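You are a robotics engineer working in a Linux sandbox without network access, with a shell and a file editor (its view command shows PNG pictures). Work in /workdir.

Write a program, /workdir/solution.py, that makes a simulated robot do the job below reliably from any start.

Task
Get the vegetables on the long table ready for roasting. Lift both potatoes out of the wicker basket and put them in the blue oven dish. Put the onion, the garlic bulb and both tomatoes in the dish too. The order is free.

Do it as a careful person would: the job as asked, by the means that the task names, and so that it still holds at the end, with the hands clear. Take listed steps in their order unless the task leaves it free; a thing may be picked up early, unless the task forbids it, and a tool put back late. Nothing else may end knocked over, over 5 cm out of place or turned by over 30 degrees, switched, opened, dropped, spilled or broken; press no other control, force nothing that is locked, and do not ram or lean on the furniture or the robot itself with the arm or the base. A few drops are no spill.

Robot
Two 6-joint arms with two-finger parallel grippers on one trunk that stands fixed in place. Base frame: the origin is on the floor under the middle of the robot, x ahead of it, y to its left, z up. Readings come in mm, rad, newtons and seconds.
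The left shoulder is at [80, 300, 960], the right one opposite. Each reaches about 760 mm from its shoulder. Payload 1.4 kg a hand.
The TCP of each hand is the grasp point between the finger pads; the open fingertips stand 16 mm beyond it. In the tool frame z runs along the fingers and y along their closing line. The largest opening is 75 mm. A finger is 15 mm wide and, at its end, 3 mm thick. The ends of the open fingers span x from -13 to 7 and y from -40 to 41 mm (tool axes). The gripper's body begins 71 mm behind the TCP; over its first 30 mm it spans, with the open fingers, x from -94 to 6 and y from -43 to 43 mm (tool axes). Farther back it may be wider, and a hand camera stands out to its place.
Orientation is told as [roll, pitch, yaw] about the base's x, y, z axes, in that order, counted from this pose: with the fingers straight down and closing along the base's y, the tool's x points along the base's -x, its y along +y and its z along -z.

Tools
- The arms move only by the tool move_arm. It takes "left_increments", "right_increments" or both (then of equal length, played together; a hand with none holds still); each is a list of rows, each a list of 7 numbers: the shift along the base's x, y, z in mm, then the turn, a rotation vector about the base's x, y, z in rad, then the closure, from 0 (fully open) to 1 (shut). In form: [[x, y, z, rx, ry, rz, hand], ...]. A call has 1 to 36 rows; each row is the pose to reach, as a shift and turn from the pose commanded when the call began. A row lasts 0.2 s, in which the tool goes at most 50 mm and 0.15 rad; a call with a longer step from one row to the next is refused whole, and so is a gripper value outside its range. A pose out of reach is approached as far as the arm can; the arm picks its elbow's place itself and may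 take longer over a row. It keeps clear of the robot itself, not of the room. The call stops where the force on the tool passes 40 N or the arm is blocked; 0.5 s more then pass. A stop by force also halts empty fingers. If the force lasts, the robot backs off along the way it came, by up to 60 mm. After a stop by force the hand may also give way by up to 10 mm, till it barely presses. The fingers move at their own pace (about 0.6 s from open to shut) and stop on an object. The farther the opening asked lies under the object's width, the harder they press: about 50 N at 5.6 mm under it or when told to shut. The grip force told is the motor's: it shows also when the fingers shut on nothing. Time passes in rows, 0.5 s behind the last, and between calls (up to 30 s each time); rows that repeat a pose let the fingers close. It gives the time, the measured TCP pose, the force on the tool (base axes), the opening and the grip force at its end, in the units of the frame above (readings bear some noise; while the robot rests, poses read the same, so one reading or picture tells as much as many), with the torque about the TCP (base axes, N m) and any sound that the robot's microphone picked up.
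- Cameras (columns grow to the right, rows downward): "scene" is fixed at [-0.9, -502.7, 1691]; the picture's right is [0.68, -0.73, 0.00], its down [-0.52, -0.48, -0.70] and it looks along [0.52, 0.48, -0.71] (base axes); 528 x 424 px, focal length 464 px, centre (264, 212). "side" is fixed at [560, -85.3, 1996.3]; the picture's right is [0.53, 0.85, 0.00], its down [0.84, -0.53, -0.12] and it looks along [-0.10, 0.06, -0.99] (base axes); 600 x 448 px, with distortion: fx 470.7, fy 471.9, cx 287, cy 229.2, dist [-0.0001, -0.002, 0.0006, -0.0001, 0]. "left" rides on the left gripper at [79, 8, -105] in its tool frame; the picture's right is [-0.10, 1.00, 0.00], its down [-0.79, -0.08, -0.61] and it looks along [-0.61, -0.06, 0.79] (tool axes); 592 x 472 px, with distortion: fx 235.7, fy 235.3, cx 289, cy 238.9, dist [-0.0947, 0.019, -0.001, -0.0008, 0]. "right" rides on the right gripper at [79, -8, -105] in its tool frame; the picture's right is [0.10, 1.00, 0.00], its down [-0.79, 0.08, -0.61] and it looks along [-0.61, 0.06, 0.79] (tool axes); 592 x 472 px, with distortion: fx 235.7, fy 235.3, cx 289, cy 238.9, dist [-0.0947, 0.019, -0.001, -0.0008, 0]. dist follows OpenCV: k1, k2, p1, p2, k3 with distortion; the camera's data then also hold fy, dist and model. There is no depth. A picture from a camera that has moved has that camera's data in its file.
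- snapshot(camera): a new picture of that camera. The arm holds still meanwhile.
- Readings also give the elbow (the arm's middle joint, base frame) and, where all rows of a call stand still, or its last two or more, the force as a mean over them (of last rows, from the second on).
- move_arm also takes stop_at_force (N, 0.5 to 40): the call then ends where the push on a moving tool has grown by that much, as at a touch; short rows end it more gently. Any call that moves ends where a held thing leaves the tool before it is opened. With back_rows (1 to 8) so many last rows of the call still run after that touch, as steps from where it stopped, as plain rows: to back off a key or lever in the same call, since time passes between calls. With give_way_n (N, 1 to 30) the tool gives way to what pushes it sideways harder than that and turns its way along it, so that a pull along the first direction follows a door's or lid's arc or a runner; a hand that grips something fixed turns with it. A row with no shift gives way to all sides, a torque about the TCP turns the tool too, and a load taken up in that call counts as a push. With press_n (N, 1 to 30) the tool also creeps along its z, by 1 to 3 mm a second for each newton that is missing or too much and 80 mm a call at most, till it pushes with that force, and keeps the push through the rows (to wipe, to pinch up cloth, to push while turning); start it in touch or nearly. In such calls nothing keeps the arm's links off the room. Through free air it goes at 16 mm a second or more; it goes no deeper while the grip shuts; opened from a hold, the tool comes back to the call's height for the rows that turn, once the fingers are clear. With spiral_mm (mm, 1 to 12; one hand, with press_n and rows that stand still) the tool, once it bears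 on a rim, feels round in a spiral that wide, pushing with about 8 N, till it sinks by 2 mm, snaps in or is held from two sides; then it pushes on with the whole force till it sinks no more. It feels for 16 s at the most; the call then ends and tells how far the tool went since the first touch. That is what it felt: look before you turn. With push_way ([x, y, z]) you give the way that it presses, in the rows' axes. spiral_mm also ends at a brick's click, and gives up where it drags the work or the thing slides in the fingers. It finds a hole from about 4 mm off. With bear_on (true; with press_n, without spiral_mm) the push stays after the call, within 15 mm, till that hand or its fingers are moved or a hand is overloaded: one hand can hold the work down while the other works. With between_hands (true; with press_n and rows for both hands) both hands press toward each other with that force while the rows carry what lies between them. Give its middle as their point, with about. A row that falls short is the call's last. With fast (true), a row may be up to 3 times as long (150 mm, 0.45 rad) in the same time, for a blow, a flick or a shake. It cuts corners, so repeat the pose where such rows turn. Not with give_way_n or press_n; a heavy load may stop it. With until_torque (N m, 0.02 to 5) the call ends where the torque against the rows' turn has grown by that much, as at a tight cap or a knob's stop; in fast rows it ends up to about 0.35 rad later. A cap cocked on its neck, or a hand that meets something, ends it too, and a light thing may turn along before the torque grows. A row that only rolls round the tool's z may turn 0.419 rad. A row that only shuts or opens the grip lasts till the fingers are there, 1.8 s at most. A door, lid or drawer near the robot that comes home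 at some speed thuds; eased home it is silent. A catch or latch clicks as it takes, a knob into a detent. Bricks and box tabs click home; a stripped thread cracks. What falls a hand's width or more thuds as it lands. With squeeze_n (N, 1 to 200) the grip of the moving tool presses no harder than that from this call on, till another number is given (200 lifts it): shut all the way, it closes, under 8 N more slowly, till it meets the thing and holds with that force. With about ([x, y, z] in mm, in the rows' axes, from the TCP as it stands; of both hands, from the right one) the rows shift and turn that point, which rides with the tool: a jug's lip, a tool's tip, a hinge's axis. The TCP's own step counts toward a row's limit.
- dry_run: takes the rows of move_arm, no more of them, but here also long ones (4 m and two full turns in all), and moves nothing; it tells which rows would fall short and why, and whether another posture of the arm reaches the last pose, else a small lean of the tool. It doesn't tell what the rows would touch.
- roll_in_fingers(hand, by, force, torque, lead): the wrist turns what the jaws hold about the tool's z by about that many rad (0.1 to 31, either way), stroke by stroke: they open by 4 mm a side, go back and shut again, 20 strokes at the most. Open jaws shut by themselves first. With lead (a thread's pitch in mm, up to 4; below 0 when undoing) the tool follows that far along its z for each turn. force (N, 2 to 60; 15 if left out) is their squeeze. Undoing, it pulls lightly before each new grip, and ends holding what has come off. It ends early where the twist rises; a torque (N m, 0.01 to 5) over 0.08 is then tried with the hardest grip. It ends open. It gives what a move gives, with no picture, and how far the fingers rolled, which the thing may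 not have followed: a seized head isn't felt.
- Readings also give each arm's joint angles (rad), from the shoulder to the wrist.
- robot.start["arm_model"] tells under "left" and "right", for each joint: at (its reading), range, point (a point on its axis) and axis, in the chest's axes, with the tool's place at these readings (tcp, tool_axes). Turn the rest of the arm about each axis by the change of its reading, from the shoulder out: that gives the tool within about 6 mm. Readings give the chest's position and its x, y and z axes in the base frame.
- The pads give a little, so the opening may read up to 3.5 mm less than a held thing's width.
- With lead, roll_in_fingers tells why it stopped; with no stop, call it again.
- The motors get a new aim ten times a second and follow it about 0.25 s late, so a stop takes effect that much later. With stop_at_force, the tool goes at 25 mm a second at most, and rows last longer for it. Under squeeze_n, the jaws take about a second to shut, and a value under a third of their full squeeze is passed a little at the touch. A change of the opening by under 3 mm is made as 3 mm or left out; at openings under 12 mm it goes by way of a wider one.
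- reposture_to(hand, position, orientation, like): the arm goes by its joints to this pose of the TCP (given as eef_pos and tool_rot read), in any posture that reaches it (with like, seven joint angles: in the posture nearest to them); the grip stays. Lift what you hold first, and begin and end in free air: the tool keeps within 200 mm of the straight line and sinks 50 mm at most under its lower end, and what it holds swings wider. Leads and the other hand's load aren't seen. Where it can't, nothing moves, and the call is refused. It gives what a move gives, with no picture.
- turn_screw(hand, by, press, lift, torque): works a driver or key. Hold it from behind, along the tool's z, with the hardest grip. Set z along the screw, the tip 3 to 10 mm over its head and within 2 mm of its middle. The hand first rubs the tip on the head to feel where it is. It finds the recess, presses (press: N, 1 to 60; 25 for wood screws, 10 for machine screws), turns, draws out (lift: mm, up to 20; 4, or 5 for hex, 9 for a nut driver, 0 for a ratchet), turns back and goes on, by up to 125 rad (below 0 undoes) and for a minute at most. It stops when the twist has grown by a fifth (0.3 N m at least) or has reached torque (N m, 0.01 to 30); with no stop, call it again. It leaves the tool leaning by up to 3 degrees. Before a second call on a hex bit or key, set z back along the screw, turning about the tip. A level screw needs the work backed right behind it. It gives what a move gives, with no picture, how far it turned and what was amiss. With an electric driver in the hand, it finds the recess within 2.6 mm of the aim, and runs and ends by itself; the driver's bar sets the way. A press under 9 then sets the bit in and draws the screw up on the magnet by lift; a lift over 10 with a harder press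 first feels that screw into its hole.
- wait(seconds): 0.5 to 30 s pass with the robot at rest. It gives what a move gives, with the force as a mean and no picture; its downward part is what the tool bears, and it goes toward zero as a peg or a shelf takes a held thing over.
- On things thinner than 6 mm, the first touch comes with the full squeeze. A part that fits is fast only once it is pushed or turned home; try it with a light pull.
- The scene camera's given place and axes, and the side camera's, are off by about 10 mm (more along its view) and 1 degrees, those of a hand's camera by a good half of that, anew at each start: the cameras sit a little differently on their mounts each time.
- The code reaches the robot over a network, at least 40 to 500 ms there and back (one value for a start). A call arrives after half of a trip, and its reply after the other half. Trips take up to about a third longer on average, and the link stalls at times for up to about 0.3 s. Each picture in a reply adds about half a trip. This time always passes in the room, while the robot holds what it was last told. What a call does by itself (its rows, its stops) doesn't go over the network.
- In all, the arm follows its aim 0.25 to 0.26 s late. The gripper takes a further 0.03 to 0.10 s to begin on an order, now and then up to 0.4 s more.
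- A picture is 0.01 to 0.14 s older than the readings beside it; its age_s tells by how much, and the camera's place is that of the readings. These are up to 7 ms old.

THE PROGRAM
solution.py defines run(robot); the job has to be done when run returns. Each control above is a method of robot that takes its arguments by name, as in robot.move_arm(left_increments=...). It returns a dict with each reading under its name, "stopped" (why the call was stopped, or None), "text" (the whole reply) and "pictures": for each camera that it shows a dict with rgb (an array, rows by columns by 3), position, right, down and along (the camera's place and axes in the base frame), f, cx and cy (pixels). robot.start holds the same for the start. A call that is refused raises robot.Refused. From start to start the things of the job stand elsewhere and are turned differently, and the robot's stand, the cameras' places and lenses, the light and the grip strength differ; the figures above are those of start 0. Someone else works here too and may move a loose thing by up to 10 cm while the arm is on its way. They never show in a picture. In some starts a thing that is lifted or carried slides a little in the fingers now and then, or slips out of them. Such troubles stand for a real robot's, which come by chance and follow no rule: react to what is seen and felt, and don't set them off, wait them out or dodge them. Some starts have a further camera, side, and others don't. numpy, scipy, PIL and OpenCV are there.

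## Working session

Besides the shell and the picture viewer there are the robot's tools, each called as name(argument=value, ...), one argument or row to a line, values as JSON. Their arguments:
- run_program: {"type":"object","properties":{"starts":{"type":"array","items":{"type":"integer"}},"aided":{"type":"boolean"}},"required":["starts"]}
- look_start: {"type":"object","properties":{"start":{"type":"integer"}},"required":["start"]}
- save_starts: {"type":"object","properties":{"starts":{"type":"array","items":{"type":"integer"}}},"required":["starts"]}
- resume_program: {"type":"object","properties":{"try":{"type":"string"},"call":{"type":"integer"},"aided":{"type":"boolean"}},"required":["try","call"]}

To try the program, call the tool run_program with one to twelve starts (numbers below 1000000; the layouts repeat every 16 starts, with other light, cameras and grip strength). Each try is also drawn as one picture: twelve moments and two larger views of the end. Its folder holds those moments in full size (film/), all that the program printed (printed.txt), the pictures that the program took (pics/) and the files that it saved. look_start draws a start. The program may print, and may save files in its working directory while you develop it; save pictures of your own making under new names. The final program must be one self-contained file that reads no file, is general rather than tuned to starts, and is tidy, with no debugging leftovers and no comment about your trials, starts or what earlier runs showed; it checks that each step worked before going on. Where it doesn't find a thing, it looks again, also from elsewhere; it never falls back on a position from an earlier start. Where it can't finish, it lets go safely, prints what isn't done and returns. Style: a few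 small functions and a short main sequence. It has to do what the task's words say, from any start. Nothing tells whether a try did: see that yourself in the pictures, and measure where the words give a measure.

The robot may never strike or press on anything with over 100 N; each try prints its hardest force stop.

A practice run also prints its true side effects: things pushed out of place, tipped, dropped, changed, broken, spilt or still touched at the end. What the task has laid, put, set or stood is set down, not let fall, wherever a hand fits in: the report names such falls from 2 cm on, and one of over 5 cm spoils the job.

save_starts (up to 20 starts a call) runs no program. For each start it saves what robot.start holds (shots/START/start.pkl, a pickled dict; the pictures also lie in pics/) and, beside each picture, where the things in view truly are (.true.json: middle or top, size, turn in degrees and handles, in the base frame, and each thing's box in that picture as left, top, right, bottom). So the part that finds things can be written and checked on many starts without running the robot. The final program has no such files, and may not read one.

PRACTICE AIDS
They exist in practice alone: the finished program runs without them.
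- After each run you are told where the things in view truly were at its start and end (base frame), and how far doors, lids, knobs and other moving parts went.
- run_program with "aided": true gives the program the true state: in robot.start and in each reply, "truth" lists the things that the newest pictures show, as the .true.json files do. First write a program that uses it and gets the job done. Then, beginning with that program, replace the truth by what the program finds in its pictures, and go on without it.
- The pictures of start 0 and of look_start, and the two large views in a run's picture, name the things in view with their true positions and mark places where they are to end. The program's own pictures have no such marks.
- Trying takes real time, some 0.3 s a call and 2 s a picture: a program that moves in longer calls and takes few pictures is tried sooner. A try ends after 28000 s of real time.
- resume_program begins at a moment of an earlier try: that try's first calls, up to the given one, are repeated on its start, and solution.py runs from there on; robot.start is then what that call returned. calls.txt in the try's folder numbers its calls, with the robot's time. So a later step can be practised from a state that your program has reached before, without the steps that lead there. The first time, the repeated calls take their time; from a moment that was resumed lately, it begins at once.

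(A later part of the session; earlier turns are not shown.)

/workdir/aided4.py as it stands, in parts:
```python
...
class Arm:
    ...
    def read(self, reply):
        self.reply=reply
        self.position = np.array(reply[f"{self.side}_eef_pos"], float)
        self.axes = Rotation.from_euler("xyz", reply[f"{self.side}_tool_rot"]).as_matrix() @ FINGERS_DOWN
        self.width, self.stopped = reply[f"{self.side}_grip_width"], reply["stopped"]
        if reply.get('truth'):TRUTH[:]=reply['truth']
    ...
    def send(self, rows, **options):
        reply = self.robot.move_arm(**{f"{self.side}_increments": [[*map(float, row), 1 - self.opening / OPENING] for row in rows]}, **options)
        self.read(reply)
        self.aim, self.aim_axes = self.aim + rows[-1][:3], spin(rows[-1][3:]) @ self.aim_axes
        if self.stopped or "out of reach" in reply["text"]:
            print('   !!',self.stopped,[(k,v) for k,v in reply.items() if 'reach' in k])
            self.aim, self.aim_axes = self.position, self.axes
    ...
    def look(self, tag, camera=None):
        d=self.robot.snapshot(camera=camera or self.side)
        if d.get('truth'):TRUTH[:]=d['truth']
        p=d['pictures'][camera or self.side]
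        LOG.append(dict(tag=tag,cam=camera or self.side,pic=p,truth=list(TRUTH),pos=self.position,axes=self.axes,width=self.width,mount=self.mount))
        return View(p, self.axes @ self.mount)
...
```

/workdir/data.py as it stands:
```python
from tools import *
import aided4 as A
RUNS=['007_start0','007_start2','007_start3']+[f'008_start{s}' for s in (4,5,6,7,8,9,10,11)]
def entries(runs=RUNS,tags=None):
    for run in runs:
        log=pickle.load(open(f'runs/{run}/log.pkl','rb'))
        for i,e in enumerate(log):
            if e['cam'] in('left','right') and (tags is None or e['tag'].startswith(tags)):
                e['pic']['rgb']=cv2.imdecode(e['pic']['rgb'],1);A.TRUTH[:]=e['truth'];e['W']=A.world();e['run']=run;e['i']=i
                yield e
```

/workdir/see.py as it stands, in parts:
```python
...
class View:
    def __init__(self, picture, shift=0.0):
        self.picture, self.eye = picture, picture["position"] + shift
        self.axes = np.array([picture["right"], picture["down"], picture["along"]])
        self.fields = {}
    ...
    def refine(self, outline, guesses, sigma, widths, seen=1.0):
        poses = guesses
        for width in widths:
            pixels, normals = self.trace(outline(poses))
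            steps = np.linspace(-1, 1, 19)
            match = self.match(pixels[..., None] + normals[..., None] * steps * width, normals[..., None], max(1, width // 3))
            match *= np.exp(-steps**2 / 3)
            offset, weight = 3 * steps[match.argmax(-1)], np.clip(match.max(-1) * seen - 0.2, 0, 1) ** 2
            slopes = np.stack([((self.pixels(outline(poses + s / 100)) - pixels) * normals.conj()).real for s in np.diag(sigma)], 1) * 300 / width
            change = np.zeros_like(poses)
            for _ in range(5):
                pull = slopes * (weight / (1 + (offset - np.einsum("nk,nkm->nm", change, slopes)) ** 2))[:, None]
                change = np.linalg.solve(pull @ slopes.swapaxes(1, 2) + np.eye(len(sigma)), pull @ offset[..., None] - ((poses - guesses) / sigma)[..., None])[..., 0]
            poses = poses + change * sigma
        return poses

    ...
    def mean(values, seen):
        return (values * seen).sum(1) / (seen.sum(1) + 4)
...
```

View /workdir/v/a.png

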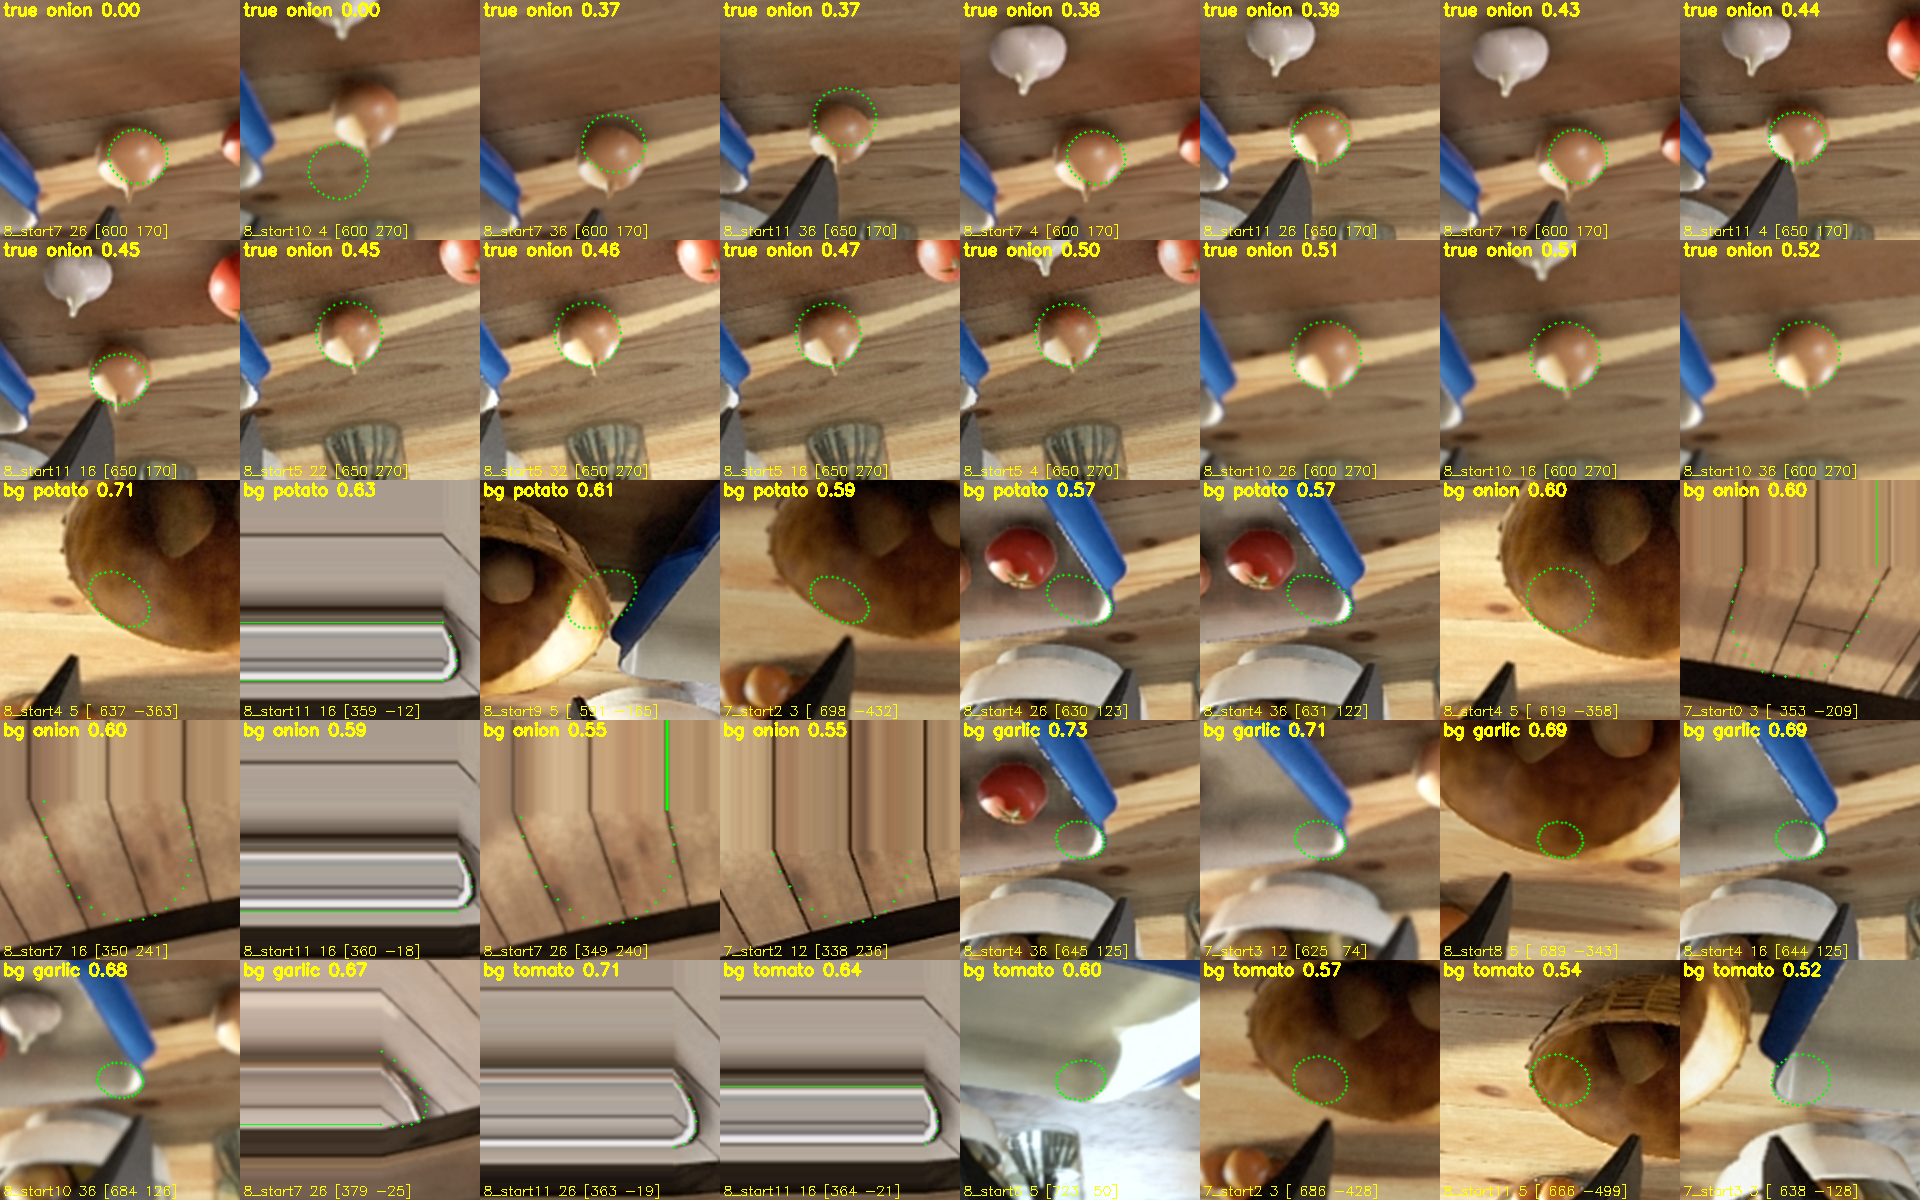

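```bash
cd /workdir && ls runs/008_start5 runs/008_start5/pics | head -20; sed -n 1,75p runs/008_start5/printed.txt | cut -c1-190; head -30 runs/008_start5/calls.txt | cut -c1-200
```

```text
runs/008_start5:
calls.txt
film
film.png
log.pkl
pics
printed.txt
solution.py

runs/008_start5/pics:
000_left.json
000_left.png
000_right.json
000_right.png
000_scene.json
000_scene.png
000_side.json
000_side.png
005_left.json
005_left.png
   move 0 [ 393.6  298.7 1040. ] err [ 0.1 -0.4 -5.1] lag [-0.1  0.4  5.1] rot [-0.1  0.8 -0.1] F [-2.8, -1.0, -3.5] w 75.0 t 1.8
   move 0 [ 308.6 -300.3 1040. ] err [ 1.7  0.7 -2.4] lag [-1.7 -0.7  2.4] rot [0.  0.1 0.1] F [-0.3, -0.5, -1.0] w 75.0 t 3.6
   move 0 [ 480.  300. 1100.] err [-4.4 -1.6  1.6] lag [ 4.4  1.6 -1.6] rot [ 0.   0.3 -0.1] F [-8.4, -1.6, -8.4] w 75.0 t 5.3
   move 0 [ 380.  300. 1150.] err [ 3.7 -0.8 -0.2] lag [-3.7  0.8  0.2] rot [-0.2 -0.1 -0.1] F [2.6, 0.0, 2.4] w 75.0 t 6.8
mount left [-8.6 -3.6  2.5] 0.7803962095453187
   move 0 [ 480. -300. 1100.] err [ 2.2  0.4 -0.1] lag [-2.2 -0.4  0.1] rot [-0.1 -0.2  0.2] F [-8.9, -1.3, -7.0] w 75.0 t 9.7
   move 0 [ 380. -300. 1150.] err [ 2.4  0.3 -2.5] lag [-2.4 -0.3  2.5] rot [-0.1  0.5  0.1] F [5.0, 0.4, 5.4] w 75.0 t 11.3
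mount right [ 4.8 -0.2 -6.5] 0.9307144336727681
WORLD [('potato', [608.0, -249.0, 933.0]), ('dish', [590.0, 20.0, 965.0]), ('potato', [611.0, -312.0, 934.0]), ('onion', [650.0, 270.0, 932.0]), ('garlic', [530.0, 270.0, 925.0]), ('tomato',
   move 0 [ 531.2 -309.3 1101.8] err [-1.9  1.   2. ] lag [ 1.9 -1.  -2. ] rot [-0.5  0.   0.3] F [-4.4, 1.2, -2.2] w 75.0 t 17.6
  peer [  26.   12. -105.] [-0.215, 0.527, 0.0, 0.796, 1.426, 1.264, 1.587]
   move 0 [ 380. -300. 1150.] err [ 1.3  0.9 -1.8] lag [-1.3 -0.9  1.8] rot [ 0.2  0.5 -0.2] F [-1.7, -1.5, -2.2] w 75.0 t 22.7
STEP garlic [530. 270. 925.] todo 6
  grasp (array([7., 0., 0.]), np.float64(0.0)) 3
   move 0 [ 516.4  270.9 1074.9] err [-1.   2.8  2. ] lag [ 1.  -2.8 -2. ] rot [-0.2 -0.2  0.3] F [7.7, 0.9, 5.6] w 75.0 t 24.7
  track garlic [508.3 259.9 921.3] scale 0.99 shift [-21.7 -10.1  -3.7] score 0.85
     vs truth [-21.7 -10.1  -3.7]
   move 0 [503.2 260.2 986.6] err [0.3 2.  5.3] lag [-0.3 -2.  -5.3] rot [-0.1 -1.  -0.1] F [5.9, 0.1, 3.6] w 75.0 t 26.6
   move 1 [503.2 260.2 986.6] err [-0.5 -0.2 -0.9] lag [ 0.2 -1.8 -4.3] rot [ 0.1 -0.1 -0.1] F [-1.5, 1.1, 0.1] w 75.0 t 27.5
  track garlic [519.6 267.9 921.3] scale 1.00 shift [11.3  8.   0.1] score 0.80
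     vs truth [-10.4  -2.1  -3.7]
   move 0 [514.5 268.2 986.7] err [-3.2 -3.5 -1.6] lag [ 3.4  1.7 -2.7] rot [-0.1 -0.1  0. ] F [2.6, -1.7, 1.2] w 75.0 t 28.6
   move 1 [514.5 268.2 986.7] err [ 2.1  1.  -0.4] lag [ 1.3  0.7 -2.3] rot [-0.  -0.7  0.2] F [-2.1, -0.5, -0.8] w 75.0 t 29.4
   move 0 [514.5 268.2 921.7] err [ 0.7 -0.9  8.3] lag [-0.7  0.9 -8.3] rot [-0.1 -0.9 -0. ] F [-2.5, 1.2, 1.7] w 75.0 t 31.1
   move 1 [514.5 268.2 921.7] err [0.1 0.7 0.3] lag [-0.8  0.2 -8.5] rot [-0.1 -0.2  0.1] F [-10.1, 0.4, -2.6] w 74.9 t 31.9
  at grasp True truth in tool [-15.6   2.   -1.1] pad [-5. -0.  1.]
   grip 0 44.8 24.9 None 34.2
   move 0 [ 514.7  269.1 1025. ] err [ 1.4 -0.3 -9. ] lag [-1.4  0.3  9. ] rot [-0.1  1.3 -0.2] F [5.2, -0.1, 0.8] w 42.9 t 35.9
  held truth in tool [-15.2  -2.9  -1.6]
  spot [ 56.   0. -54.] [ 47.  -8. -12.] 96
   move 0 [ 643.3   23.4 1025. ] err [-0.8  2.6  5.5] lag [ 0.8 -2.6 -5.5] rot [-0.1  0.2  0.7] F [9.0, -3.5, 3.8] w 42.9 t 40.7
  held truth in tool [-24.4  -8.9  -4. ]
   move 0 [643.3  23.4 943.3] err [-1.4  1.9  1.7] lag [ 1.4 -1.9 -1.7] rot [0.1 0.3 0.1] F [2.5, -1.1, -0.1] w 42.9 t 42.7
   move 0 [643.3  23.4 926.3] err [0.5 0.5 6. ] lag [ 0.8 -2.4 -7.7] rot [-0.1 -0.2  0.1] F [-1.9, 0.9, 1.4] w 42.9 t 43.9
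   move 1 [643.3  23.4 926.3] err [-0.4  0.  -3.9] lag [ 1.2 -2.4 -3.8] rot [0.1 0.2 0.1] F [-14.2, 5.7, -1.7] w 42.9 t 44.7
   down err [-0.4  0.  -5.9] truth [647.   6. 942.] vs spot [  1. -14.  31.] dish [0. 0. 0.]
   grip 56.9 56.8 0.1 None 46.1
   move 0 [ 643.5   22.3 1050. ] err [ 0.2  1.2 -7.7] lag [-0.2 -1.2  7.7] rot [0.2 0.5 0.2] F [11.5, -4.4, 3.4] w 56.8 t 47.7
   move 0 [ 491.6   42.1 1092.5] err [ 3.4 -2.4 -4.8] lag [-3.4  2.4  4.8] rot [-0.4  0.1  0.2] F [-0.6, 1.0, -0.8] w 74.9 t 52.1
  peer [  32.   12. -105.] [0.728, 0.546, 0.0, 0.892, 1.203, 1.899, -1.609]
   move 0 [ 380.  300. 1150.] err [ 2.8 -0.1 -3.5] lag [-2.8  0.1  3.5] rot [ 0.6  0.1 -0.5] F [-1.1, -0.6, -2.3] w 74.9 t 57.9
WORLD [('potato', [608.0, -249.0, 933.0]), ('dish', [590.0, 20.0, 965.0]), ('potato', [611.0, -312.0, 934.0]), ('onion', [650.0, 270.0, 932.0]), ('garlic', [660.0, -7.0, 931.0]), ('tomato', 
   rolled [ 13. -13. -11.]
STEP tomato [519. 478. 928.] todo 5
  grasp (array([13.,  0.,  0.]), np.float64(0.0)) 4
   move 0 [ 499.6  470.5 1076.1] err [-1.9 -3.8 -2.4] lag [1.9 3.8 2.4] rot [-0.8  1.  -0.6] F [-0.1, -0.6, 0.2] w 74.9 t 61.0
  track tomato [495.5 455.3 927. ] scale 0.91 shift [-23.5 -22.7  -1. ] score 0.88
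     vs truth [-23.5 -22.7  -1. ]
   move 0 [490.7 453.5 991.8] err [2.2 0.1 5.3] lag [-2.2 -0.1 -5.3] rot [ 0.1 -0.6 -0.3] F [3.7, 2.2, 2.5] w 74.9 t 62.7
   move 1 [490.7 453.5 991.8] err [-1.8 -0.6 -6.6] lag [-0.4  0.4  1.4] rot [-0.4  0.7  0.1] F [-3.5, -1.6, -0.6] w 74.9 t 63.5
   move 2 [490.7 453.5 991.8] err [1.3 0.2 3.1] lag [-1.7  0.2 -1.7] rot [ 0.1 -0.3  0. ] F [6.2, 3.3, 3.3] w 74.9 t 64.4
  MOVED [495.5 455.3 927. ] [519. 478. 928.] 1
   grip 75.0 74.9 0.0 None 65.7
   move 0 [ 491.9  453.7 1050. ] err [ 2.   0.8 -5.7] lag [-2.  -0.8  5.7] rot [-0.3  0.9  0. ] F [-3.9, -2.0, -3.8] w 74.9 t 66.9
   move 0 [ 516.3   88.8 1092.5] err [ 1.1  2.7 -4.7] lag [-1.1 -2.7  4.7] rot [0.6 0.4 0. ] F [-1.7, 0.6, -1.5] w 74.9 t 71.1
  peer [ 32. -12. 105.] [0.236, 0.541, 0.0, 0.894, 1.22, 1.241, 1.606]
   move 0 [ 380.  300. 1150.] err [ 3.4 -2.  -0.2] lag [-3.4  2.   0.2] rot [-0.3 -0.3  0.1] F [3.8, -0.1, 3.4] w 74.9 t 75.5
WORLD [('potato', [608.0, -249.0, 933.0]), ('dish', [590.0, 20.0, 965.0]), ('potato', [611.0, -312.0, 934.0]), ('onion', [650.0, 270.0, 932.0]), ('garlic', [660.0, -7.0, 931.0]), ('tomato', 
STEP tomato [519. 478. 928.] todo 5
  grasp (array([13.,  0.,  0.]), np.float64(0.0)) 4
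   move 0 [ 499.6  470.5 1076.1] err [-5.  -3.6 -0.2] lag [5.  3.6 0.2] rot [-0.3  0.9 -0.5] F [-0.7, -1.5, -1.3] w 74.9 t 78.7
  track tomato [504.8 459.  927.1] scale 0.94 shift [-14.2 -19.   -0.9] score 0.91
     vs truth [-14.2 -19.   -0.9]
   move 0 [500.1 457.1 992. ] err [-1.9  1.8  3.7] lag [ 1.9 -1.8 -3.7] rot [ 0.  -0.2 -0.1] F [-8.3, -2.9, -5.0] w 74.9 t 80.4
  track tomato [521.2 470.6 927.7] scale 0.99 shift [16.4 11.7  0.6] score 0.92
     vs truth [ 2.2 -7.4 -0.3]
   move 0 [516.4 468.8 992.5] err [-0.9 -2.8  1.3] lag [ 2.8  1.  -5. ] rot [-0.  -0.1 -0.2] F [-0.4, 0.3, 0.9] w 74.9 t 81.5
   move 0 [516.4 468.8 927.5] err [ 0.6 -1.   6.6] lag [-0.6  1.  -6.6] rot [ 0.1 -0.9 -0.1] F [4.7, 2.0, 2.1] w 74.9 t 83.1
   move 1 [516.4 468.8 927.5] err [ 0.1 -0.2 -0.6] lag [-0.7  1.2 -5.9] rot [ 0. -0.  0.] F [2.4, 0.4, 1.6] w 74.9 t 84.0
  at grasp True truth in tool [-5.8  7.9  0.2] pad [-5.  0.  1.]
   grip 0 50.9 7.6 None 87.0
   move 0 [ 515.4  468.6 1025. ] err [ -0.1  -1.7 -14.7] lag [ 0.1  1.7 14.7] rot [-0.9  1.8 -0.3] F [-3.2, -1.2, -3.3] w 50.9 t 88.6
   move 1 [ 515.4  468.6 1025. ] err [-1.4 -1.2  4. ] lag [ 1.5  2.9 10.7] rot [ 0.4 -0.4 -0. ] F [-1.1, 0.4, -1.6] w 49.8 t 90.0
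  held truth in tool [-6.2  2.6 -6. ]
  spot [-14. -32. -54.] [37.  8. 12.] 27
1 1.8 s move_arm
2 3.6 s move_arm
3 5.3 s move_arm
4 5.4 s snapshot
5 6.8 s move_arm
6 6.9 s snapshot
7 9.7 s move_arm
8 9.8 s snapshot
9 11.3 s move_arm
10 11.4 s snapshot
11 12.3 s snapshot
12 12.4 s snapshot
13 12.6 s snapshot
14 12.8 s snapshot
15 17.6 s move_arm
16 17.8 s snapshot
17 22.7 s move_arm
18 24.7 s move_arm
19 24.8 s snapshot
20 26.6 s move_arm
21 27.5 s move_arm
22 27.6 s snapshot
23 28.6 s move_arm
24 29.4 s move_arm
25 31.1 s move_arm
26 31.9 s move_arm
27 32.0 s snapshot
28 34.2 s move_arm
29 35.9 s move_arm
30 36.0 s snapshot
```

```bash
cd /workdir && sed -n 14,110p runs/008_start7/printed.txt | cut -c1-190
```

```text
  grasp (array([5., 0., 0.]), np.float64(0.0)) 2
   move 0 [ 481.9  330.2 1078.3] err [-0.3  1.3 -3.5] lag [ 0.3 -1.3  3.5] rot [-0.2 -0.2 -0.1] F [-9.0, -0.5, -7.9] w 75.0 t 27.9
  track tomato [514.  329.4 928.9] scale 1.05 shift [21.  -1.6  0.9] score 0.90
     vs truth [21.  -1.6  0.9]
   move 0 [509.  329.1 994.4] err [12.3  3.9  3.2] lag [-12.3  -3.9  -3.2] rot [ 0.1 -3.4  0.3] F [-13.1, -1.5, -7.6] w 75.0 t 30.1
   move 1 [509.  329.1 994.4] err [ 6.7  0.5 -4.4] lag [-16.7  -4.4   1.2] rot [-0.  -1.4  0.1] F [9.1, 0.7, 2.6] w 75.0 t 31.0
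   move 2 [509.  329.1 994.4] err [ 5.1 -1.7 -3.9] lag [-15.1  -2.8   5.2] rot [ 0.1 -1.2 -0.3] F [-1.6, 1.3, -2.1] w 75.0 t 32.0
   move 3 [509.  329.1 994.4] err [-1.  -1.7 -0.7] lag [-9.  -1.1  5.9] rot [ 0.1 -0.7 -0.1] F [2.5, 0.8, -1.0] w 75.0 t 33.1
  track tomato [503.6 328.4 929. ] scale 1.03 shift [-10.4  -1.1   0.1] score 0.90
     vs truth [10.6 -2.6  1. ]
   move 0 [498.6 328.  994.5] err [ 0.2 -0.8  0.3] lag [-9.2 -0.2  5.6] rot [ 0.1 -1.1  0. ] F [6.9, 0.3, 2.5] w 75.0 t 34.4
   move 0 [498.6 328.  929.5] err [-0.4 -1.2  2.1] lag [ 0.4  1.2 -2.1] rot [ 0.1 -0.1 -0. ] F [-6.3, -0.6, -1.2] w 75.0 t 36.2
  at grasp True truth in tool [5.2 4.6 3.2] pad [-5. -0.  1.]
   grip 0 49.0 8.2 None 39.2
   move 0 [ 498.9  327.  1025. ] err [  2.8  -0.4 -11.6] lag [-2.8  0.4 11.6] rot [-0.2  0.5 -0.1] F [-5.3, -0.1, -6.5] w 49.0 t 40.9
  held truth in tool [6.7 1.7 6.8]
  spot [ 42. -16. -54.] [ 49.  -8. -12.] 64
   move 0 [ 577.5  -92.1 1025. ] err [2.8 0.9 2.9] lag [-2.8 -0.9 -2.9] rot [-0.2  0.   0.8] F [-11.0, 7.1, -5.4] w 49.0 t 47.0
  held truth in tool [59.2  5.6 18.6]
   move 0 [577.5 -92.1 949.2] err [ 2.2 -0.5 13.3] lag [ -2.2   0.5 -13.3] rot [-1.2 -1.3  0.1] F [4.1, -3.5, 4.2] w 49.0 t 49.4
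   move 1 [577.5 -92.1 949.2] err [ 1.7 -1.3 12.6] lag [ -3.8   1.7 -25.8] rot [-1.  -1.4  0.2] F [3.9, -1.9, 5.3] w 49.0 t 50.3
   move 2 [577.5 -92.1 949.2] err [ 6.3 -5.5 12.2] lag [-10.1   7.2 -37.2] rot [-1.7 -2.5  0.1] F [8.5, -5.3, 7.2] w 49.0 t 51.4
   move 3 [577.5 -92.1 949.2] err [ 2.7 -2.  10.8] lag [-12.7   9.1 -35.8] rot [-0.6 -1.8 -0.3] F [-10.7, 8.3, 0.0] w 48.8 t 52.4
   move 0 [577.5 -92.1 932.2] err [-1.3  2.   1.7] lag [ -8.7   7.1 -26.7] rot [-2.1 -3.3 -0.3] F [6.2, -4.0, 6.5] w 48.8 t 53.7
   down err [-1.3  2.  -0.3] truth [593. -83. 934.] vs spot [11. 13. 23.] dish [0. 0. 0.]
   !! stopped in row 1 (left hand): the force on the tool passed its limit at 40 N (the readings are from after the stop); the commanded pose is now the measured one []
   grip 62.8 62.8 0.0 stopped in row 1 (left hand): the force on the tool passed its limit at 40 N (the readings are from after the stop); the commanded pose is now the measured one 55.1
   move 0 [ 584.6  -96.5 1050. ] err [-5.4  3.9 -2.9] lag [ 5.4 -3.9  2.9] rot [ 0.8  0.9 -0. ] F [-8.7, 6.6, -3.9] w 62.8 t 56.8
   move 0 [ 447.3  -40.3 1092.5] err [ -1.1   1.5 -11.1] lag [ 1.1 -1.5 11.1] rot [1.2 0.2 1.2] F [7.7, -9.9, 6.1] w 74.8 t 61.3
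  peer [  32.   12. -105.] [0.913, 0.609, 0.0, 0.813, 1.243, 1.923, -1.599]
   move 0 [ 380.  300. 1150.] err [-2.3  2.  -9. ] lag [ 2.3 -2.   9. ] rot [ 0.1  1.6 -0.2] F [3.0, -0.3, 2.8] w 74.8 t 67.8
WORLD [('potato', [558.0, -349.0, 933.0]), ('dish', [540.0, -80.0, 965.0]), ('potato', [561.0, -412.0, 934.0]), ('onion', [600.0, 170.0, 932.0]), ('garlic', [480.0, 170.0, 925.0]), ('tomato'
   rolled [-2. -1. -1.]
STEP garlic [480. 170. 925.] todo 5
  grasp (array([7., 0., 0.]), np.float64(0.0)) 3
   move 0 [ 467.   174.  1074.9] err [-1.7  3.7 -4.5] lag [ 1.7 -3.7  4.5] rot [-0.4  0.3  0.7] F [-7.6, 2.7, -6.4] w 74.8 t 71.1
  track garlic [497.7 150.4 922.2] scale 1.03 shift [ 17.7 -19.6  -2.8] score 0.95
     vs truth [ 17.7 -19.6  -2.8]
   move 0 [492.8 151.9 987.6] err [12.7 -2.1 -4.6] lag [-12.7   2.1   4.6] rot [-1.2 -2.3  0.1] F [-12.2, 4.0, -6.5] w 74.8 t 73.1
   move 1 [492.8 151.9 987.6] err [-2.   0.5 -7.7] lag [-8.   1.6 12.3] rot [-0.2  0.4 -0.1] F [-2.1, 0.2, -1.9] w 74.8 t 74.2
   move 2 [492.8 151.9 987.6] err [-0.8 -0.3 -1.6] lag [-7.1  1.9 13.9] rot [-0.5 -0.7 -0.2] F [-3.8, 1.1, -4.9] w 74.8 t 75.2
  track garlic [487.9 153.5 922. ] scale 1.01 shift [-9.8  3.1 -0.2] score 0.86
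     vs truth [  7.9 -16.5  -3. ]
   move 0 [483.  155.  987.4] err [ 3.7 -2.3  5.1] lag [-10.8   4.1   8.8] rot [-1.2 -2.1  0. ] F [7.2, -2.3, 1.6] w 74.8 t 76.5
   move 1 [483.  155.  987.4] err [-2.7  1.7 -1.6] lag [-7.3  2.4 10.4] rot [-0.2 -0.2  0.2] F [11.6, -5.2, 4.3] w 74.8 t 77.4
   move 0 [483.  155.  922.4] err [-3.9  1.9  5.3] lag [ 3.9 -1.9 -5.3] rot [-0.2  0.3  0.3] F [-6.5, 2.7, 2.7] w 74.8 t 79.4
   move 1 [483.  155.  922.4] err [-3.5  1.3  5.2] lag [  7.5  -3.3 -10.4] rot [-0.   0.7 -0.4] F [-10.0, 4.0, 1.7] w 74.8 t 80.3
   move 2 [483.  155.  922.4] err [-1.1  1.8  3.3] lag [  8.6  -5.1 -13.7] rot [-0.2  0.6 -0. ] F [-2.1, 3.7, 4.9] w 74.8 t 81.2
  at grasp True truth in tool [ 5.8 12.  -0. ] pad [-5. -0.  1.]
   grip 0 46.0 22.4 None 83.9
   move 0 [ 483.6  154.5 1025. ] err [  3.6  -0.2 -10.8] lag [-3.6  0.2 10.8] rot [-0.1  0.7  0.1] F [-6.5, 2.5, -6.6] w 46.0 t 85.6
  held truth in tool [9.9 7.5 2.3]
  spot [-14. -32. -54.] [41.  8. 12.] 64
   move 0 [ 519.9 -107.3 1025. ] err [-6.   7.1 -6.6] lag [ 6.  -7.1  6.6] rot [ 0.5  1.7 -0.3] F [-1.0, 1.2, -0.6] w 46.0 t 90.1
   move 1 [ 519.9 -107.3 1025. ] err [ 1.9 -1.9 -1.7] lag [ 4.  -5.2  8.3] rot [-0.8 -0.7  0. ] F [-1.1, 1.7, -1.3] w 46.0 t 91.0
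  held truth in tool [22.4 18.4  9. ]
   move 0 [ 519.9 -107.3  944.4] err [-2.1  0.  10.9] lag [  2.1  -0.  -10.9] rot [-0.8 -0.4 -0.2] F [-12.0, 12.6, -1.9] w 46.0 t 93.5
   move 1 [ 519.9 -107.3  944.4] err [ 0.1 -0.4 10.2] lag [  1.9   0.4 -21.1] rot [-0.9 -0.5 -0.2] F [-7.3, 5.9, 2.7] w 46.0 t 94.4
   move 2 [ 519.9 -107.3  944.4] err [ 2.3 -3.5  9.9] lag [ -0.4   3.9 -31. ] rot [-1.2 -0.9  0. ] F [-9.1, 9.2, 2.1] w 46.0 t 95.4
   move 3 [ 519.9 -107.3  944.4] err [ 4.1 -3.8 10.9] lag [ -4.5   7.7 -35.9] rot [-1.2 -1.  -0.1] F [-9.7, 9.0, 3.6] w 46.0 t 96.3
   move 0 [ 519.9 -107.3  927.4] err [0.1 0.8 0.4] lag [ -4.7   6.8 -25.4] rot [-2.3 -1.7 -0. ] F [6.3, -5.8, 8.5] w 46.0 t 97.7
   down err [ 0.1  0.8 -1.6] truth [530. -97. 935.] vs spot [ 4. 15. 24.] dish [0. 0. 0.]
   !! stopped in row 2 (left hand): the force on the tool passed its limit at 40 N (the readings are from after the stop); the commanded pose is now the measured one []
   grip 60.0 60.0 0.1 stopped in row 2 (left hand): the force on the tool passed its limit at 40 N (the readings are from after the stop); the commanded pose is now the measured one 98.9
   move 0 [ 527.4 -112.9 1050. ] err [-1.4  0.4  4.3] lag [ 1.4 -0.4 -4.3] rot [-0.3 -0.3 -0. ] F [-10.5, 10.0, -5.3] w 60.0 t 100.5
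   move 0 [ 480.1    1.1 1092.5] err [ -1.   -0.3 -11.3] lag [ 1.   0.3 11.3] rot [ 0.1  0.8 -0.8] F [8.8, -4.2, 5.2] w 75.0 t 104.9
  peer [ 32. -12. 105.] [0.431, 0.602, 0.0, 0.827, 1.229, 1.23, 1.607]
   move 0 [ 380.  300. 1150.] err [-1.1 -2.  -6.7] lag [1.1 2.  6.7] rot [-0.3  1.4 -0.1] F [4.6, -2.2, 5.3] w 75.0 t 109.5
WORLD [('potato', [558.0, -349.0, 933.0]), ('dish', [540.0, -80.0, 965.0]), ('potato', [561.0, -412.0, 934.0]), ('onion', [600.0, 170.0, 932.0]), ('garlic', [521.0, -86.0, 931.0]), ('tomato'
   rolled [-9. 11. -4.]
STEP tomato [600. 280. 928.] todo 4
  grasp (array([23.,  0.,  0.]), np.float64(0.0)) 7
   move 0 [ 567.7  281.2 1071.4] err [-0.1  1.   1.9] lag [ 0.1 -1.  -1.9] rot [ 0.1 -0.4  0.2] F [-7.4, 1.0, -5.5] w 75.0 t 112.9
  track tomato [577.3 287.3 927.7] scale 0.99 shift [-22.7   7.3  -0.3] score 0.36
     vs truth [-22.7   7.3  -0.3]
   move 0 [572.3 287.5 991.7] err [2.1 0.2 1.1] lag [-2.1 -0.2 -1.1] rot [ 0.1 -0.4  0.3] F [4.9, -0.3, 2.3] w 75.0 t 114.8
  track tomato [586.6 284.6 927.7] scale 0.99 shift [ 9.3 -2.8 -0. ] score 0.22
     vs truth [-13.4   4.6  -0.3]
   move 0 [581.6 284.8 991.7] err [ -2.9   2.2 -13.7] lag [ 0.8 -2.4 12.6] rot [0.1 2.  0.1] F [13.7, -0.3, 3.9] w 75.0 t 116.2
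   move 1 [581.6 284.8 991.7] err [ 0.1 -0.5  2.6] lag [ 0.7 -2.   9.9] rot [ 0.  -0.4 -0.1] F [11.8, 0.5, 3.7] w 75.0 t 117.2
   move 0 [581.6 284.8 926.7] err [0.6 1.5 4.5] lag [-0.6 -1.5 -4.5] rot [0.1 0.2 0. ] F [10.7, 0.4, 8.0] w 75.0 t 119.2
   move 1 [581.6 284.8 926.7] err [0.3 0.5 4.5] lag [-0.9 -2.1 -9.1] rot [-0.  -0.2 -0.1] F [9.0, -1.4, 7.4] w 75.0 t 120.1
   move 2 [581.6 284.8 926.7] err [ 0.  -0.4  3.6] lag [ -0.9  -1.7 -12.7] rot [-0.  -0.5 -0.2] F [5.5, -0.2, 7.6] w 75.0 t 121.1
  at grasp True truth in tool [-16.1  -3.7   9.5] pad [-5. -0.  1.]
   grip 0 48.3 8.9 None 124.1
   move 0 [ 581.   281.8 1025. ] err [-1.9 -1.  -3.6] lag [1.9 1.  3.6] rot [ 0.1  0.3 -0.1] F [5.8, 0.4, 2.1] w 48.3 t 125.7
  held truth in tool [-4.8  1.  19.4]
  spot [ 14.  80. -54.] [ 31.  -8. -24.] 14
   move 0 [ 550.6    4.1 1025. ] err [ -1.8   4.  -12.6] lag [ 1.8 -4.  12.6] rot [1.4 1.5 0.7] F [2.4, -0.5, -0.5] w 48.3 t 130.4
   move 1 [ 550.6    4.1 1025. ] err [ 1.2  0.7 -2.7] lag [ 0.5 -4.8 15.3] rot [ 0.1 -0.1  0.1] F [-6.8, 3.8, -6.0] w 48.3 t 131.3
  held truth in tool [-2.4  3.5 13.7]
   move 0 [550.6   4.1 951. ] err [-3.   1.4 -3.6] lag [ 3.  -1.4  3.6] rot [0.7 0.6 0.1] F [-11.7, 7.6, -4.5] w 48.3 t 133.8
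   move 0 [550.6   4.1 934. ] err [-1.6 -0.1 12.3] lag [ 4.5 -1.4 -8.7] rot [0.3 0.  0. ] F [-9.0, 6.5, -0.5] w 48.3 t 134.9
   move 1 [550.6   4.1 934. ] err [-4.4  2.9  6.5] lag [  8.9  -4.3 -15.2] rot [0.6 0.6 0.1] F [7.3, -3.4, 8.8] w 48.3 t 136.1
   move 2 [550.6   4.1 934. ] err [-1.6  1.7 10.1] lag [ 10.5  -6.1 -25.3] rot [-0.3 -0.   0.1] F [5.2, -1.7, 13.2] w 48.3 t 137.4
   move 3 [550.6   4.1 934. ] err [-2.5  1.4  8.7] lag [ 12.5  -7.5 -33.7] rot [-0.5  0.1  0. ] F [-5.2, 3.4, 12.1] w 48.3 t 138.5
   down err [-2.5  1.4  6.7] truth [558.   1. 939.] vs spot [ 4.  1. 28.] dish [0. 0. 0.]
```

```bash
cd /workdir && cat > final.py <<'E'
"""Puts the potatoes, the onion, the garlic bulb and the tomatoes into the oven dish.

Things are found by fitting their outlines to the edges and colours that the hand cameras see.
Each vegetable is looked at again on the way to it, gripped, and set down on a free spot of the dish.
Lengths are in mm in the base frame; a pose is [x, y, z, yaw, tilt about x, tilt about y, scale].
"""
from collections import Counter, namedtuple
from dataclasses import dataclass

import cv2
import numpy as np
from numpy.linalg import norm
from scipy.spatial.transform import Rotation

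# A colour is a middle and a spread of (redness, yellowness), both in logarithms of channel ratios.
Vegetable = namedtuple("Vegetable", "radii colour spread opening squeeze")
Vessel = namedtuple("Vessel", "half corner height depth wall handle colour spread")
VEGETABLES = {
    "potato": Vegetable((35, 23, 20.5), (0.06, 0.56), (0.06, 0.15), 62, 25),
    "onion": Vegetable((30, 30, 27), (0.12, 0.40), (0.07, 0.07), 75, 25),
    "garlic": Vegetable((24, 24, 16.5), (0.05, 0.09), (0.07, 0.08), 75, 25),
    "tomato": Vegetable((27.5, 27.5, 23), (0.78, 0.43), (0.3, 0.2), 75, 12),
}
VESSELS = {
    "dish": Vessel((148.5, 107.5), 30, 60, 54, ((0, 45, 54), (2, 18, 26)), 27, (-0.2, -0.75), (0.4, 0.4)),
    "basket": Vessel((101, 101), 101, 83, 76, ((0, 35, 62, 76), (2, 13, 28, 45)), 0, (0.2, 0.8), (0.25, 0.3)),
}
WANTED = Counter(potato=2, onion=1, garlic=1, tomato=2)
TABLE, CARRY_HEIGHT = 905.0, 1060.0
SURE_VEGETABLE, SURE_VESSEL = 0.5, 0.6

UP = np.array([0.0, 0.0, 1.0])
RING = np.array([(np.cos(angle), np.sin(angle), 0) for angle in np.arange(32) * np.pi / 16])
FINGERS_DOWN = np.diag([-1.0, 1.0, -1.0])
FULL_OPENING, EMPTY_GRIP = 75.0, 25.0
PAD = np.array([-5.0, 0.0, 1.0])
CAMERA = np.array([79.0, 0.0, -105.0])
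FINGER_OUTLINE = np.array([(3.5, 60, -41), (3.7, 44.1, -2.3), (3.7, 41.7, 13.7), (3.7, 37.5, 14),
                           (-8.4, 37.5, 13.7), (-44.6, 37.5, -36)])


# Geometry

def unit(vector):
    return vector / norm(vector, axis=-1, keepdims=True)


def spin(vector):
    return Rotation.from_rotvec(vector).as_matrix()


def turn_between(first, second):
    return Rotation.from_matrix(second @ first.T).as_rotvec()


def attitude(poses):
    return Rotation.from_euler("zxy", poses[..., 3:6]).as_matrix()


def grid(*axes):
    return np.stack(np.meshgrid(*axes, indexing="ij"), -1).reshape(-1, len(axes)).astype(float)


def polyline(corners, count):
    corners = np.array(corners, float)
    length = np.r_[0, np.cumsum(norm(np.diff(corners, axis=0), axis=1))]
    return np.stack([np.interp(np.linspace(0, length[-1], count), length, column) for column in corners.T], -1)


def outlines(eye, kind, poses):
    """The rim of a vessel, or the silhouette of a vegetable as seen from the eye, for each pose."""
    axes, centres = attitude(poses), poses[..., None, :3]
    if kind in VESSELS:
        vessel, way = VESSELS[kind], RING @ spin(0.1 * UP)
        rim = vessel.corner * way + np.sign(way) * np.r_[np.subtract(vessel.half, vessel.corner), 0]
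        return centres + polyline(np.r_[rim, rim[:1]], 65)[:-1] @ axes.swapaxes(-1, -2)
    radii = VEGETABLES[kind].radii * poses[..., None, 6:]
    sight = (eye - centres) @ axes / radii
    far = norm(sight, axis=-1, keepdims=True)
    side = unit(np.cross(sight, (0.01, 0.02, 1)))
    ring = (RING[:, :1] * side + RING[:, 1:2] * np.cross(sight / far, side)) * np.sqrt(np.maximum(1 - far**-2, 0.01))
    return centres + (sight / far**2 + ring) * radii @ axes.swapaxes(-1, -2)


@dataclass(eq=False)
class Thing:
    """A vegetable, placed by its middle, or a vessel, placed by the middle of its rim."""
    kind: str
    pose: np.ndarray
    score: float = 0.0

    @property
    def centre(self):
        return self.pose[:3]

    def local(self, points):
        return (points - self.centre) @ attitude(self.pose)

    def beyond_rim(self, points):
        vessel = VESSELS[self.kind]
        out = abs(self.local(points)[..., :2]) - vessel.half + vessel.corner
        return norm(np.maximum(out, 0), axis=-1) + np.minimum(out.max(-1), 0) - vessel.corner

    def floor(self, step):
        """Points on a vessel's floor on which a vegetable can lie."""
        steps = np.arange(-150 // step, 150 // step + 1) * step
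        points = self.centre + grid(steps, steps, [-VESSELS[self.kind].depth]) @ attitude(self.pose).T
        return points[self.beyond_rim(points) < -30]

    def hides(self, eye, points):
        low, high = self.local(points)[..., 2:], self.local(eye)[2]
        crossing = points + np.clip(low / (low - high), 0, 1) * (eye - points)
        return (self.beyond_rim(points) < 0) != (self.beyond_rim(crossing) < 0)

    def gap(self, points):
        """How far the points are from the thing's surface; below zero inside it."""
        local = self.local(points)
        if self.kind in VEGETABLES:
            return norm(local, axis=-1) * (1 - 1 / (1e-6 + norm(local / VEGETABLES[self.kind].radii, axis=-1)))
        vessel, beyond, depth = VESSELS[self.kind], self.beyond_rim(points), -local[..., 2]
        inside = np.minimum(-beyond - np.interp(depth, *vessel.wall), vessel.depth - depth + 3)
        outside = beyond - 3 - vessel.handle * (abs(local[..., 1]) < 0.65 * vessel.half[1])
        return np.maximum(np.maximum(inside, outside), -depth - 3)


# Seeing

class View:
    """One picture of a hand camera, with the place that it was taken from."""

    def __init__(self, picture, shift=0.0):
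        self.picture, self.eye, self.maps = picture, picture["position"] + shift, {}
        self.axes = np.array([picture["right"], picture["down"], picture["along"]])

    def log_colours(self, blur):
        return np.log(cv2.GaussianBlur(self.picture["rgb"].astype(np.float32), (0, 0), blur) + 12)

    def edges(self, blur):
        """Each pixel's edge direction as a doubled angle, as long as the edge stands out from its surroundings."""
        if blur not in self.maps:
            tone = self.log_colours(blur) @ np.float32([[1 / 3, 2, 0], [1 / 3, -2, 1.5], [1 / 3, 0, -1.5]])
            slope = (cv2.Sobel(tone, -1, 1, 0) + 1j * cv2.Sobel(tone, -1, 0, 1)) * blur / 8
            power = (abs(slope) ** 2).sum(2)
            edges = (slope**2).sum(2) / (power / 2 + cv2.GaussianBlur(power, (0, 0), 3 * blur) + 0.015**2)
            self.maps[blur] = np.dstack([edges.real, edges.imag]).astype(np.float32)
        return self.maps[blur]

    def likeness(self, kind):
        if kind not in self.maps:
            model = (VEGETABLES | VESSELS)[kind]
            colour = self.log_colours(1) @ np.float32([[1, 0], [-1.55, 1], [0.55, -1]])
            self.maps[kind] = np.exp(-norm((colour - model.colour) / model.spread, axis=2) ** 2 / 2).astype(np.float32)
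        return self.maps[kind]

    def pixels(self, points):
        """Where points show in the picture, as column + 1j * row."""
        lens = self.picture
        k1, k2, p1, p2, k3 = lens.get("dist", np.zeros(5))
        x, y, z = np.moveaxis((points - self.eye) @ self.axes.T, -1, 0)
        x, y = (x, y) / np.maximum(z, np.hypot(x, y) / 2.5)
        r = x * x + y * y
        gain = 1 + r * (k1 + r * (k2 + r * k3))
        x, y = x * gain + 2 * p1 * x * y + p2 * (r + 2 * x * x), y * gain + 2 * p2 * x * y + p1 * (r + 2 * y * y)
        return lens["cx"] + lens["f"] * x + 1j * (lens["cy"] + lens.get("fy", lens["f"]) * y)

    def sample(self, image, pixels):
        rows = pixels.reshape(-1, pixels.shape[-1])
        parts = [cv2.remap(image, part.real.astype(np.float32), part.imag.astype(np.float32), cv2.INTER_LINEAR)
                 for part in np.array_split(rows, 1 + len(rows) // 30000)]
        return np.concatenate(parts).reshape(pixels.shape + image.shape[2:])

    def trace(self, points):
        """The pixels of outlines and their normals."""
        pixels = self.pixels(points)
        step = np.gradient(pixels, axis=-1)
        return pixels, 1j * step / (abs(step) + 1e-9)

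    def match(self, pixels, normals, blur):
        edges = self.sample(self.edges(blur), pixels)
        return ((edges[..., 0] + 1j * edges[..., 1]) * normals.conj() ** 2).real

    def refine(self, outline, guesses, sigma, widths, seen=1.0):
        """Draws each guess's outline onto the edges in ever narrower bands; sigma is the guesses' uncertainty."""
        poses, steps = guesses, np.linspace(-3, 3, 19)
        for width in widths:
            pixels, normals = self.trace(outline(poses))
            across = normals[..., None]
            match = self.match(pixels[..., None] + across * steps * width / 3, across, max(1, width // 3))
            match *= np.exp(-steps**2 / 27)
            offset, weight = steps[match.argmax(-1)], np.clip(match.max(-1) * seen - 0.2, 0, 1) ** 2
            nudged = np.stack([self.pixels(outline(poses + nudge)) for nudge in np.diag(sigma) / 100], 1)
            slopes = ((nudged - pixels[:, None]) * normals[:, None].conj()).real * 300 / width
            change, strain = np.zeros_like(poses), (poses - guesses) / sigma
            for _ in range(5):
                pull = slopes * (weight / (1 + (offset - np.einsum("nk,nkm->nm", change, slopes)) ** 2))[:, None]
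                stiffness = pull @ slopes.swapaxes(1, 2) + np.eye(len(sigma))
                change = np.linalg.solve(stiffness, pull @ offset[..., None] - strain[..., None])[..., 0]
            poses = poses + change * sigma
        return poses


def peaks(poses, scores, apart, count):
    """The best poses that differ by at least so much in x, y, z or yaw."""
    chosen = []
    while len(chosen) < count and len(poses):
        chosen.append(poses[scores.argmax()])
        others = (abs(poses - chosen[-1])[:, :4] > apart).any(1)
        poses, scores = poses[others], scores[others]
    return np.array(chosen)


def vessel_scores(view, kind, poses, blur):
    """Edges along the rim, and the right colour on the dish's handles or inside the basket."""
    marks = grid((-165, -155, 155, 165), range(-40, 41, 20), [-3]) if kind == "dish" else 70 * RING
    colour = view.sample(view.likeness(kind), view.pixels(poses[:, None, :3] + marks @ attitude(poses).swapaxes(1, 2)))
    return view.match(*view.trace(outlines(view.eye, kind, poses)), blur).mean(1) + 0.3 * colour.mean(1)


def find_vessel(view, kind, around, span):
    xs, ys = (np.arange(middle - half, middle + half, 14) for middle, half in zip(around, span))
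    yaws = np.arange(0, np.pi, 0.13) if kind == "dish" else [0]
    poses = grid(xs, ys, TABLE + VESSELS[kind].height + np.array([-15, 0, 15]), yaws, [0], [0], [1])
    poses = peaks(poses, vessel_scores(view, kind, poses, 4), (15, 15, 1, 0.15), 150)
    sigma = np.array([25, 25, 15, 0.1 if kind == "dish" else 1e-3, 0.05, 0.05, 1e-3])
    for _ in range(2):
        poses = view.refine(lambda p: outlines(view.eye, kind, p), poses, sigma, (15, 9, 9, 5, 5, 3))
        scores = vessel_scores(view, kind, poses, 1)
        best = poses[scores.argmax()]
        poses = np.r_[[best], np.r_[best[:4], 0, 0, 1] + np.random.default_rng(0).normal(0, 0.6 * sigma, (100, 7))]
    return Thing(kind, best, scores.max())


def in_sight(view, points, vessels):
    return ~np.any([vessel.hides(view.eye, points) for vessel in vessels], 0)


def vegetable_scores(view, kind, poses, vessels, blur):
    """Edges along the silhouette, and the right colour inside it but not around it."""
    points = outlines(view.eye, kind, poses)
    pixels, normals = view.trace(points)
    middle = pixels.mean(1, keepdims=True)
    colour = sum(weight * view.sample(view.likeness(kind), middle + size * (pixels - middle))
                 for size, weight in ((0.35, 0.15), (0.75, 0.25), (1.3, -0.2)))
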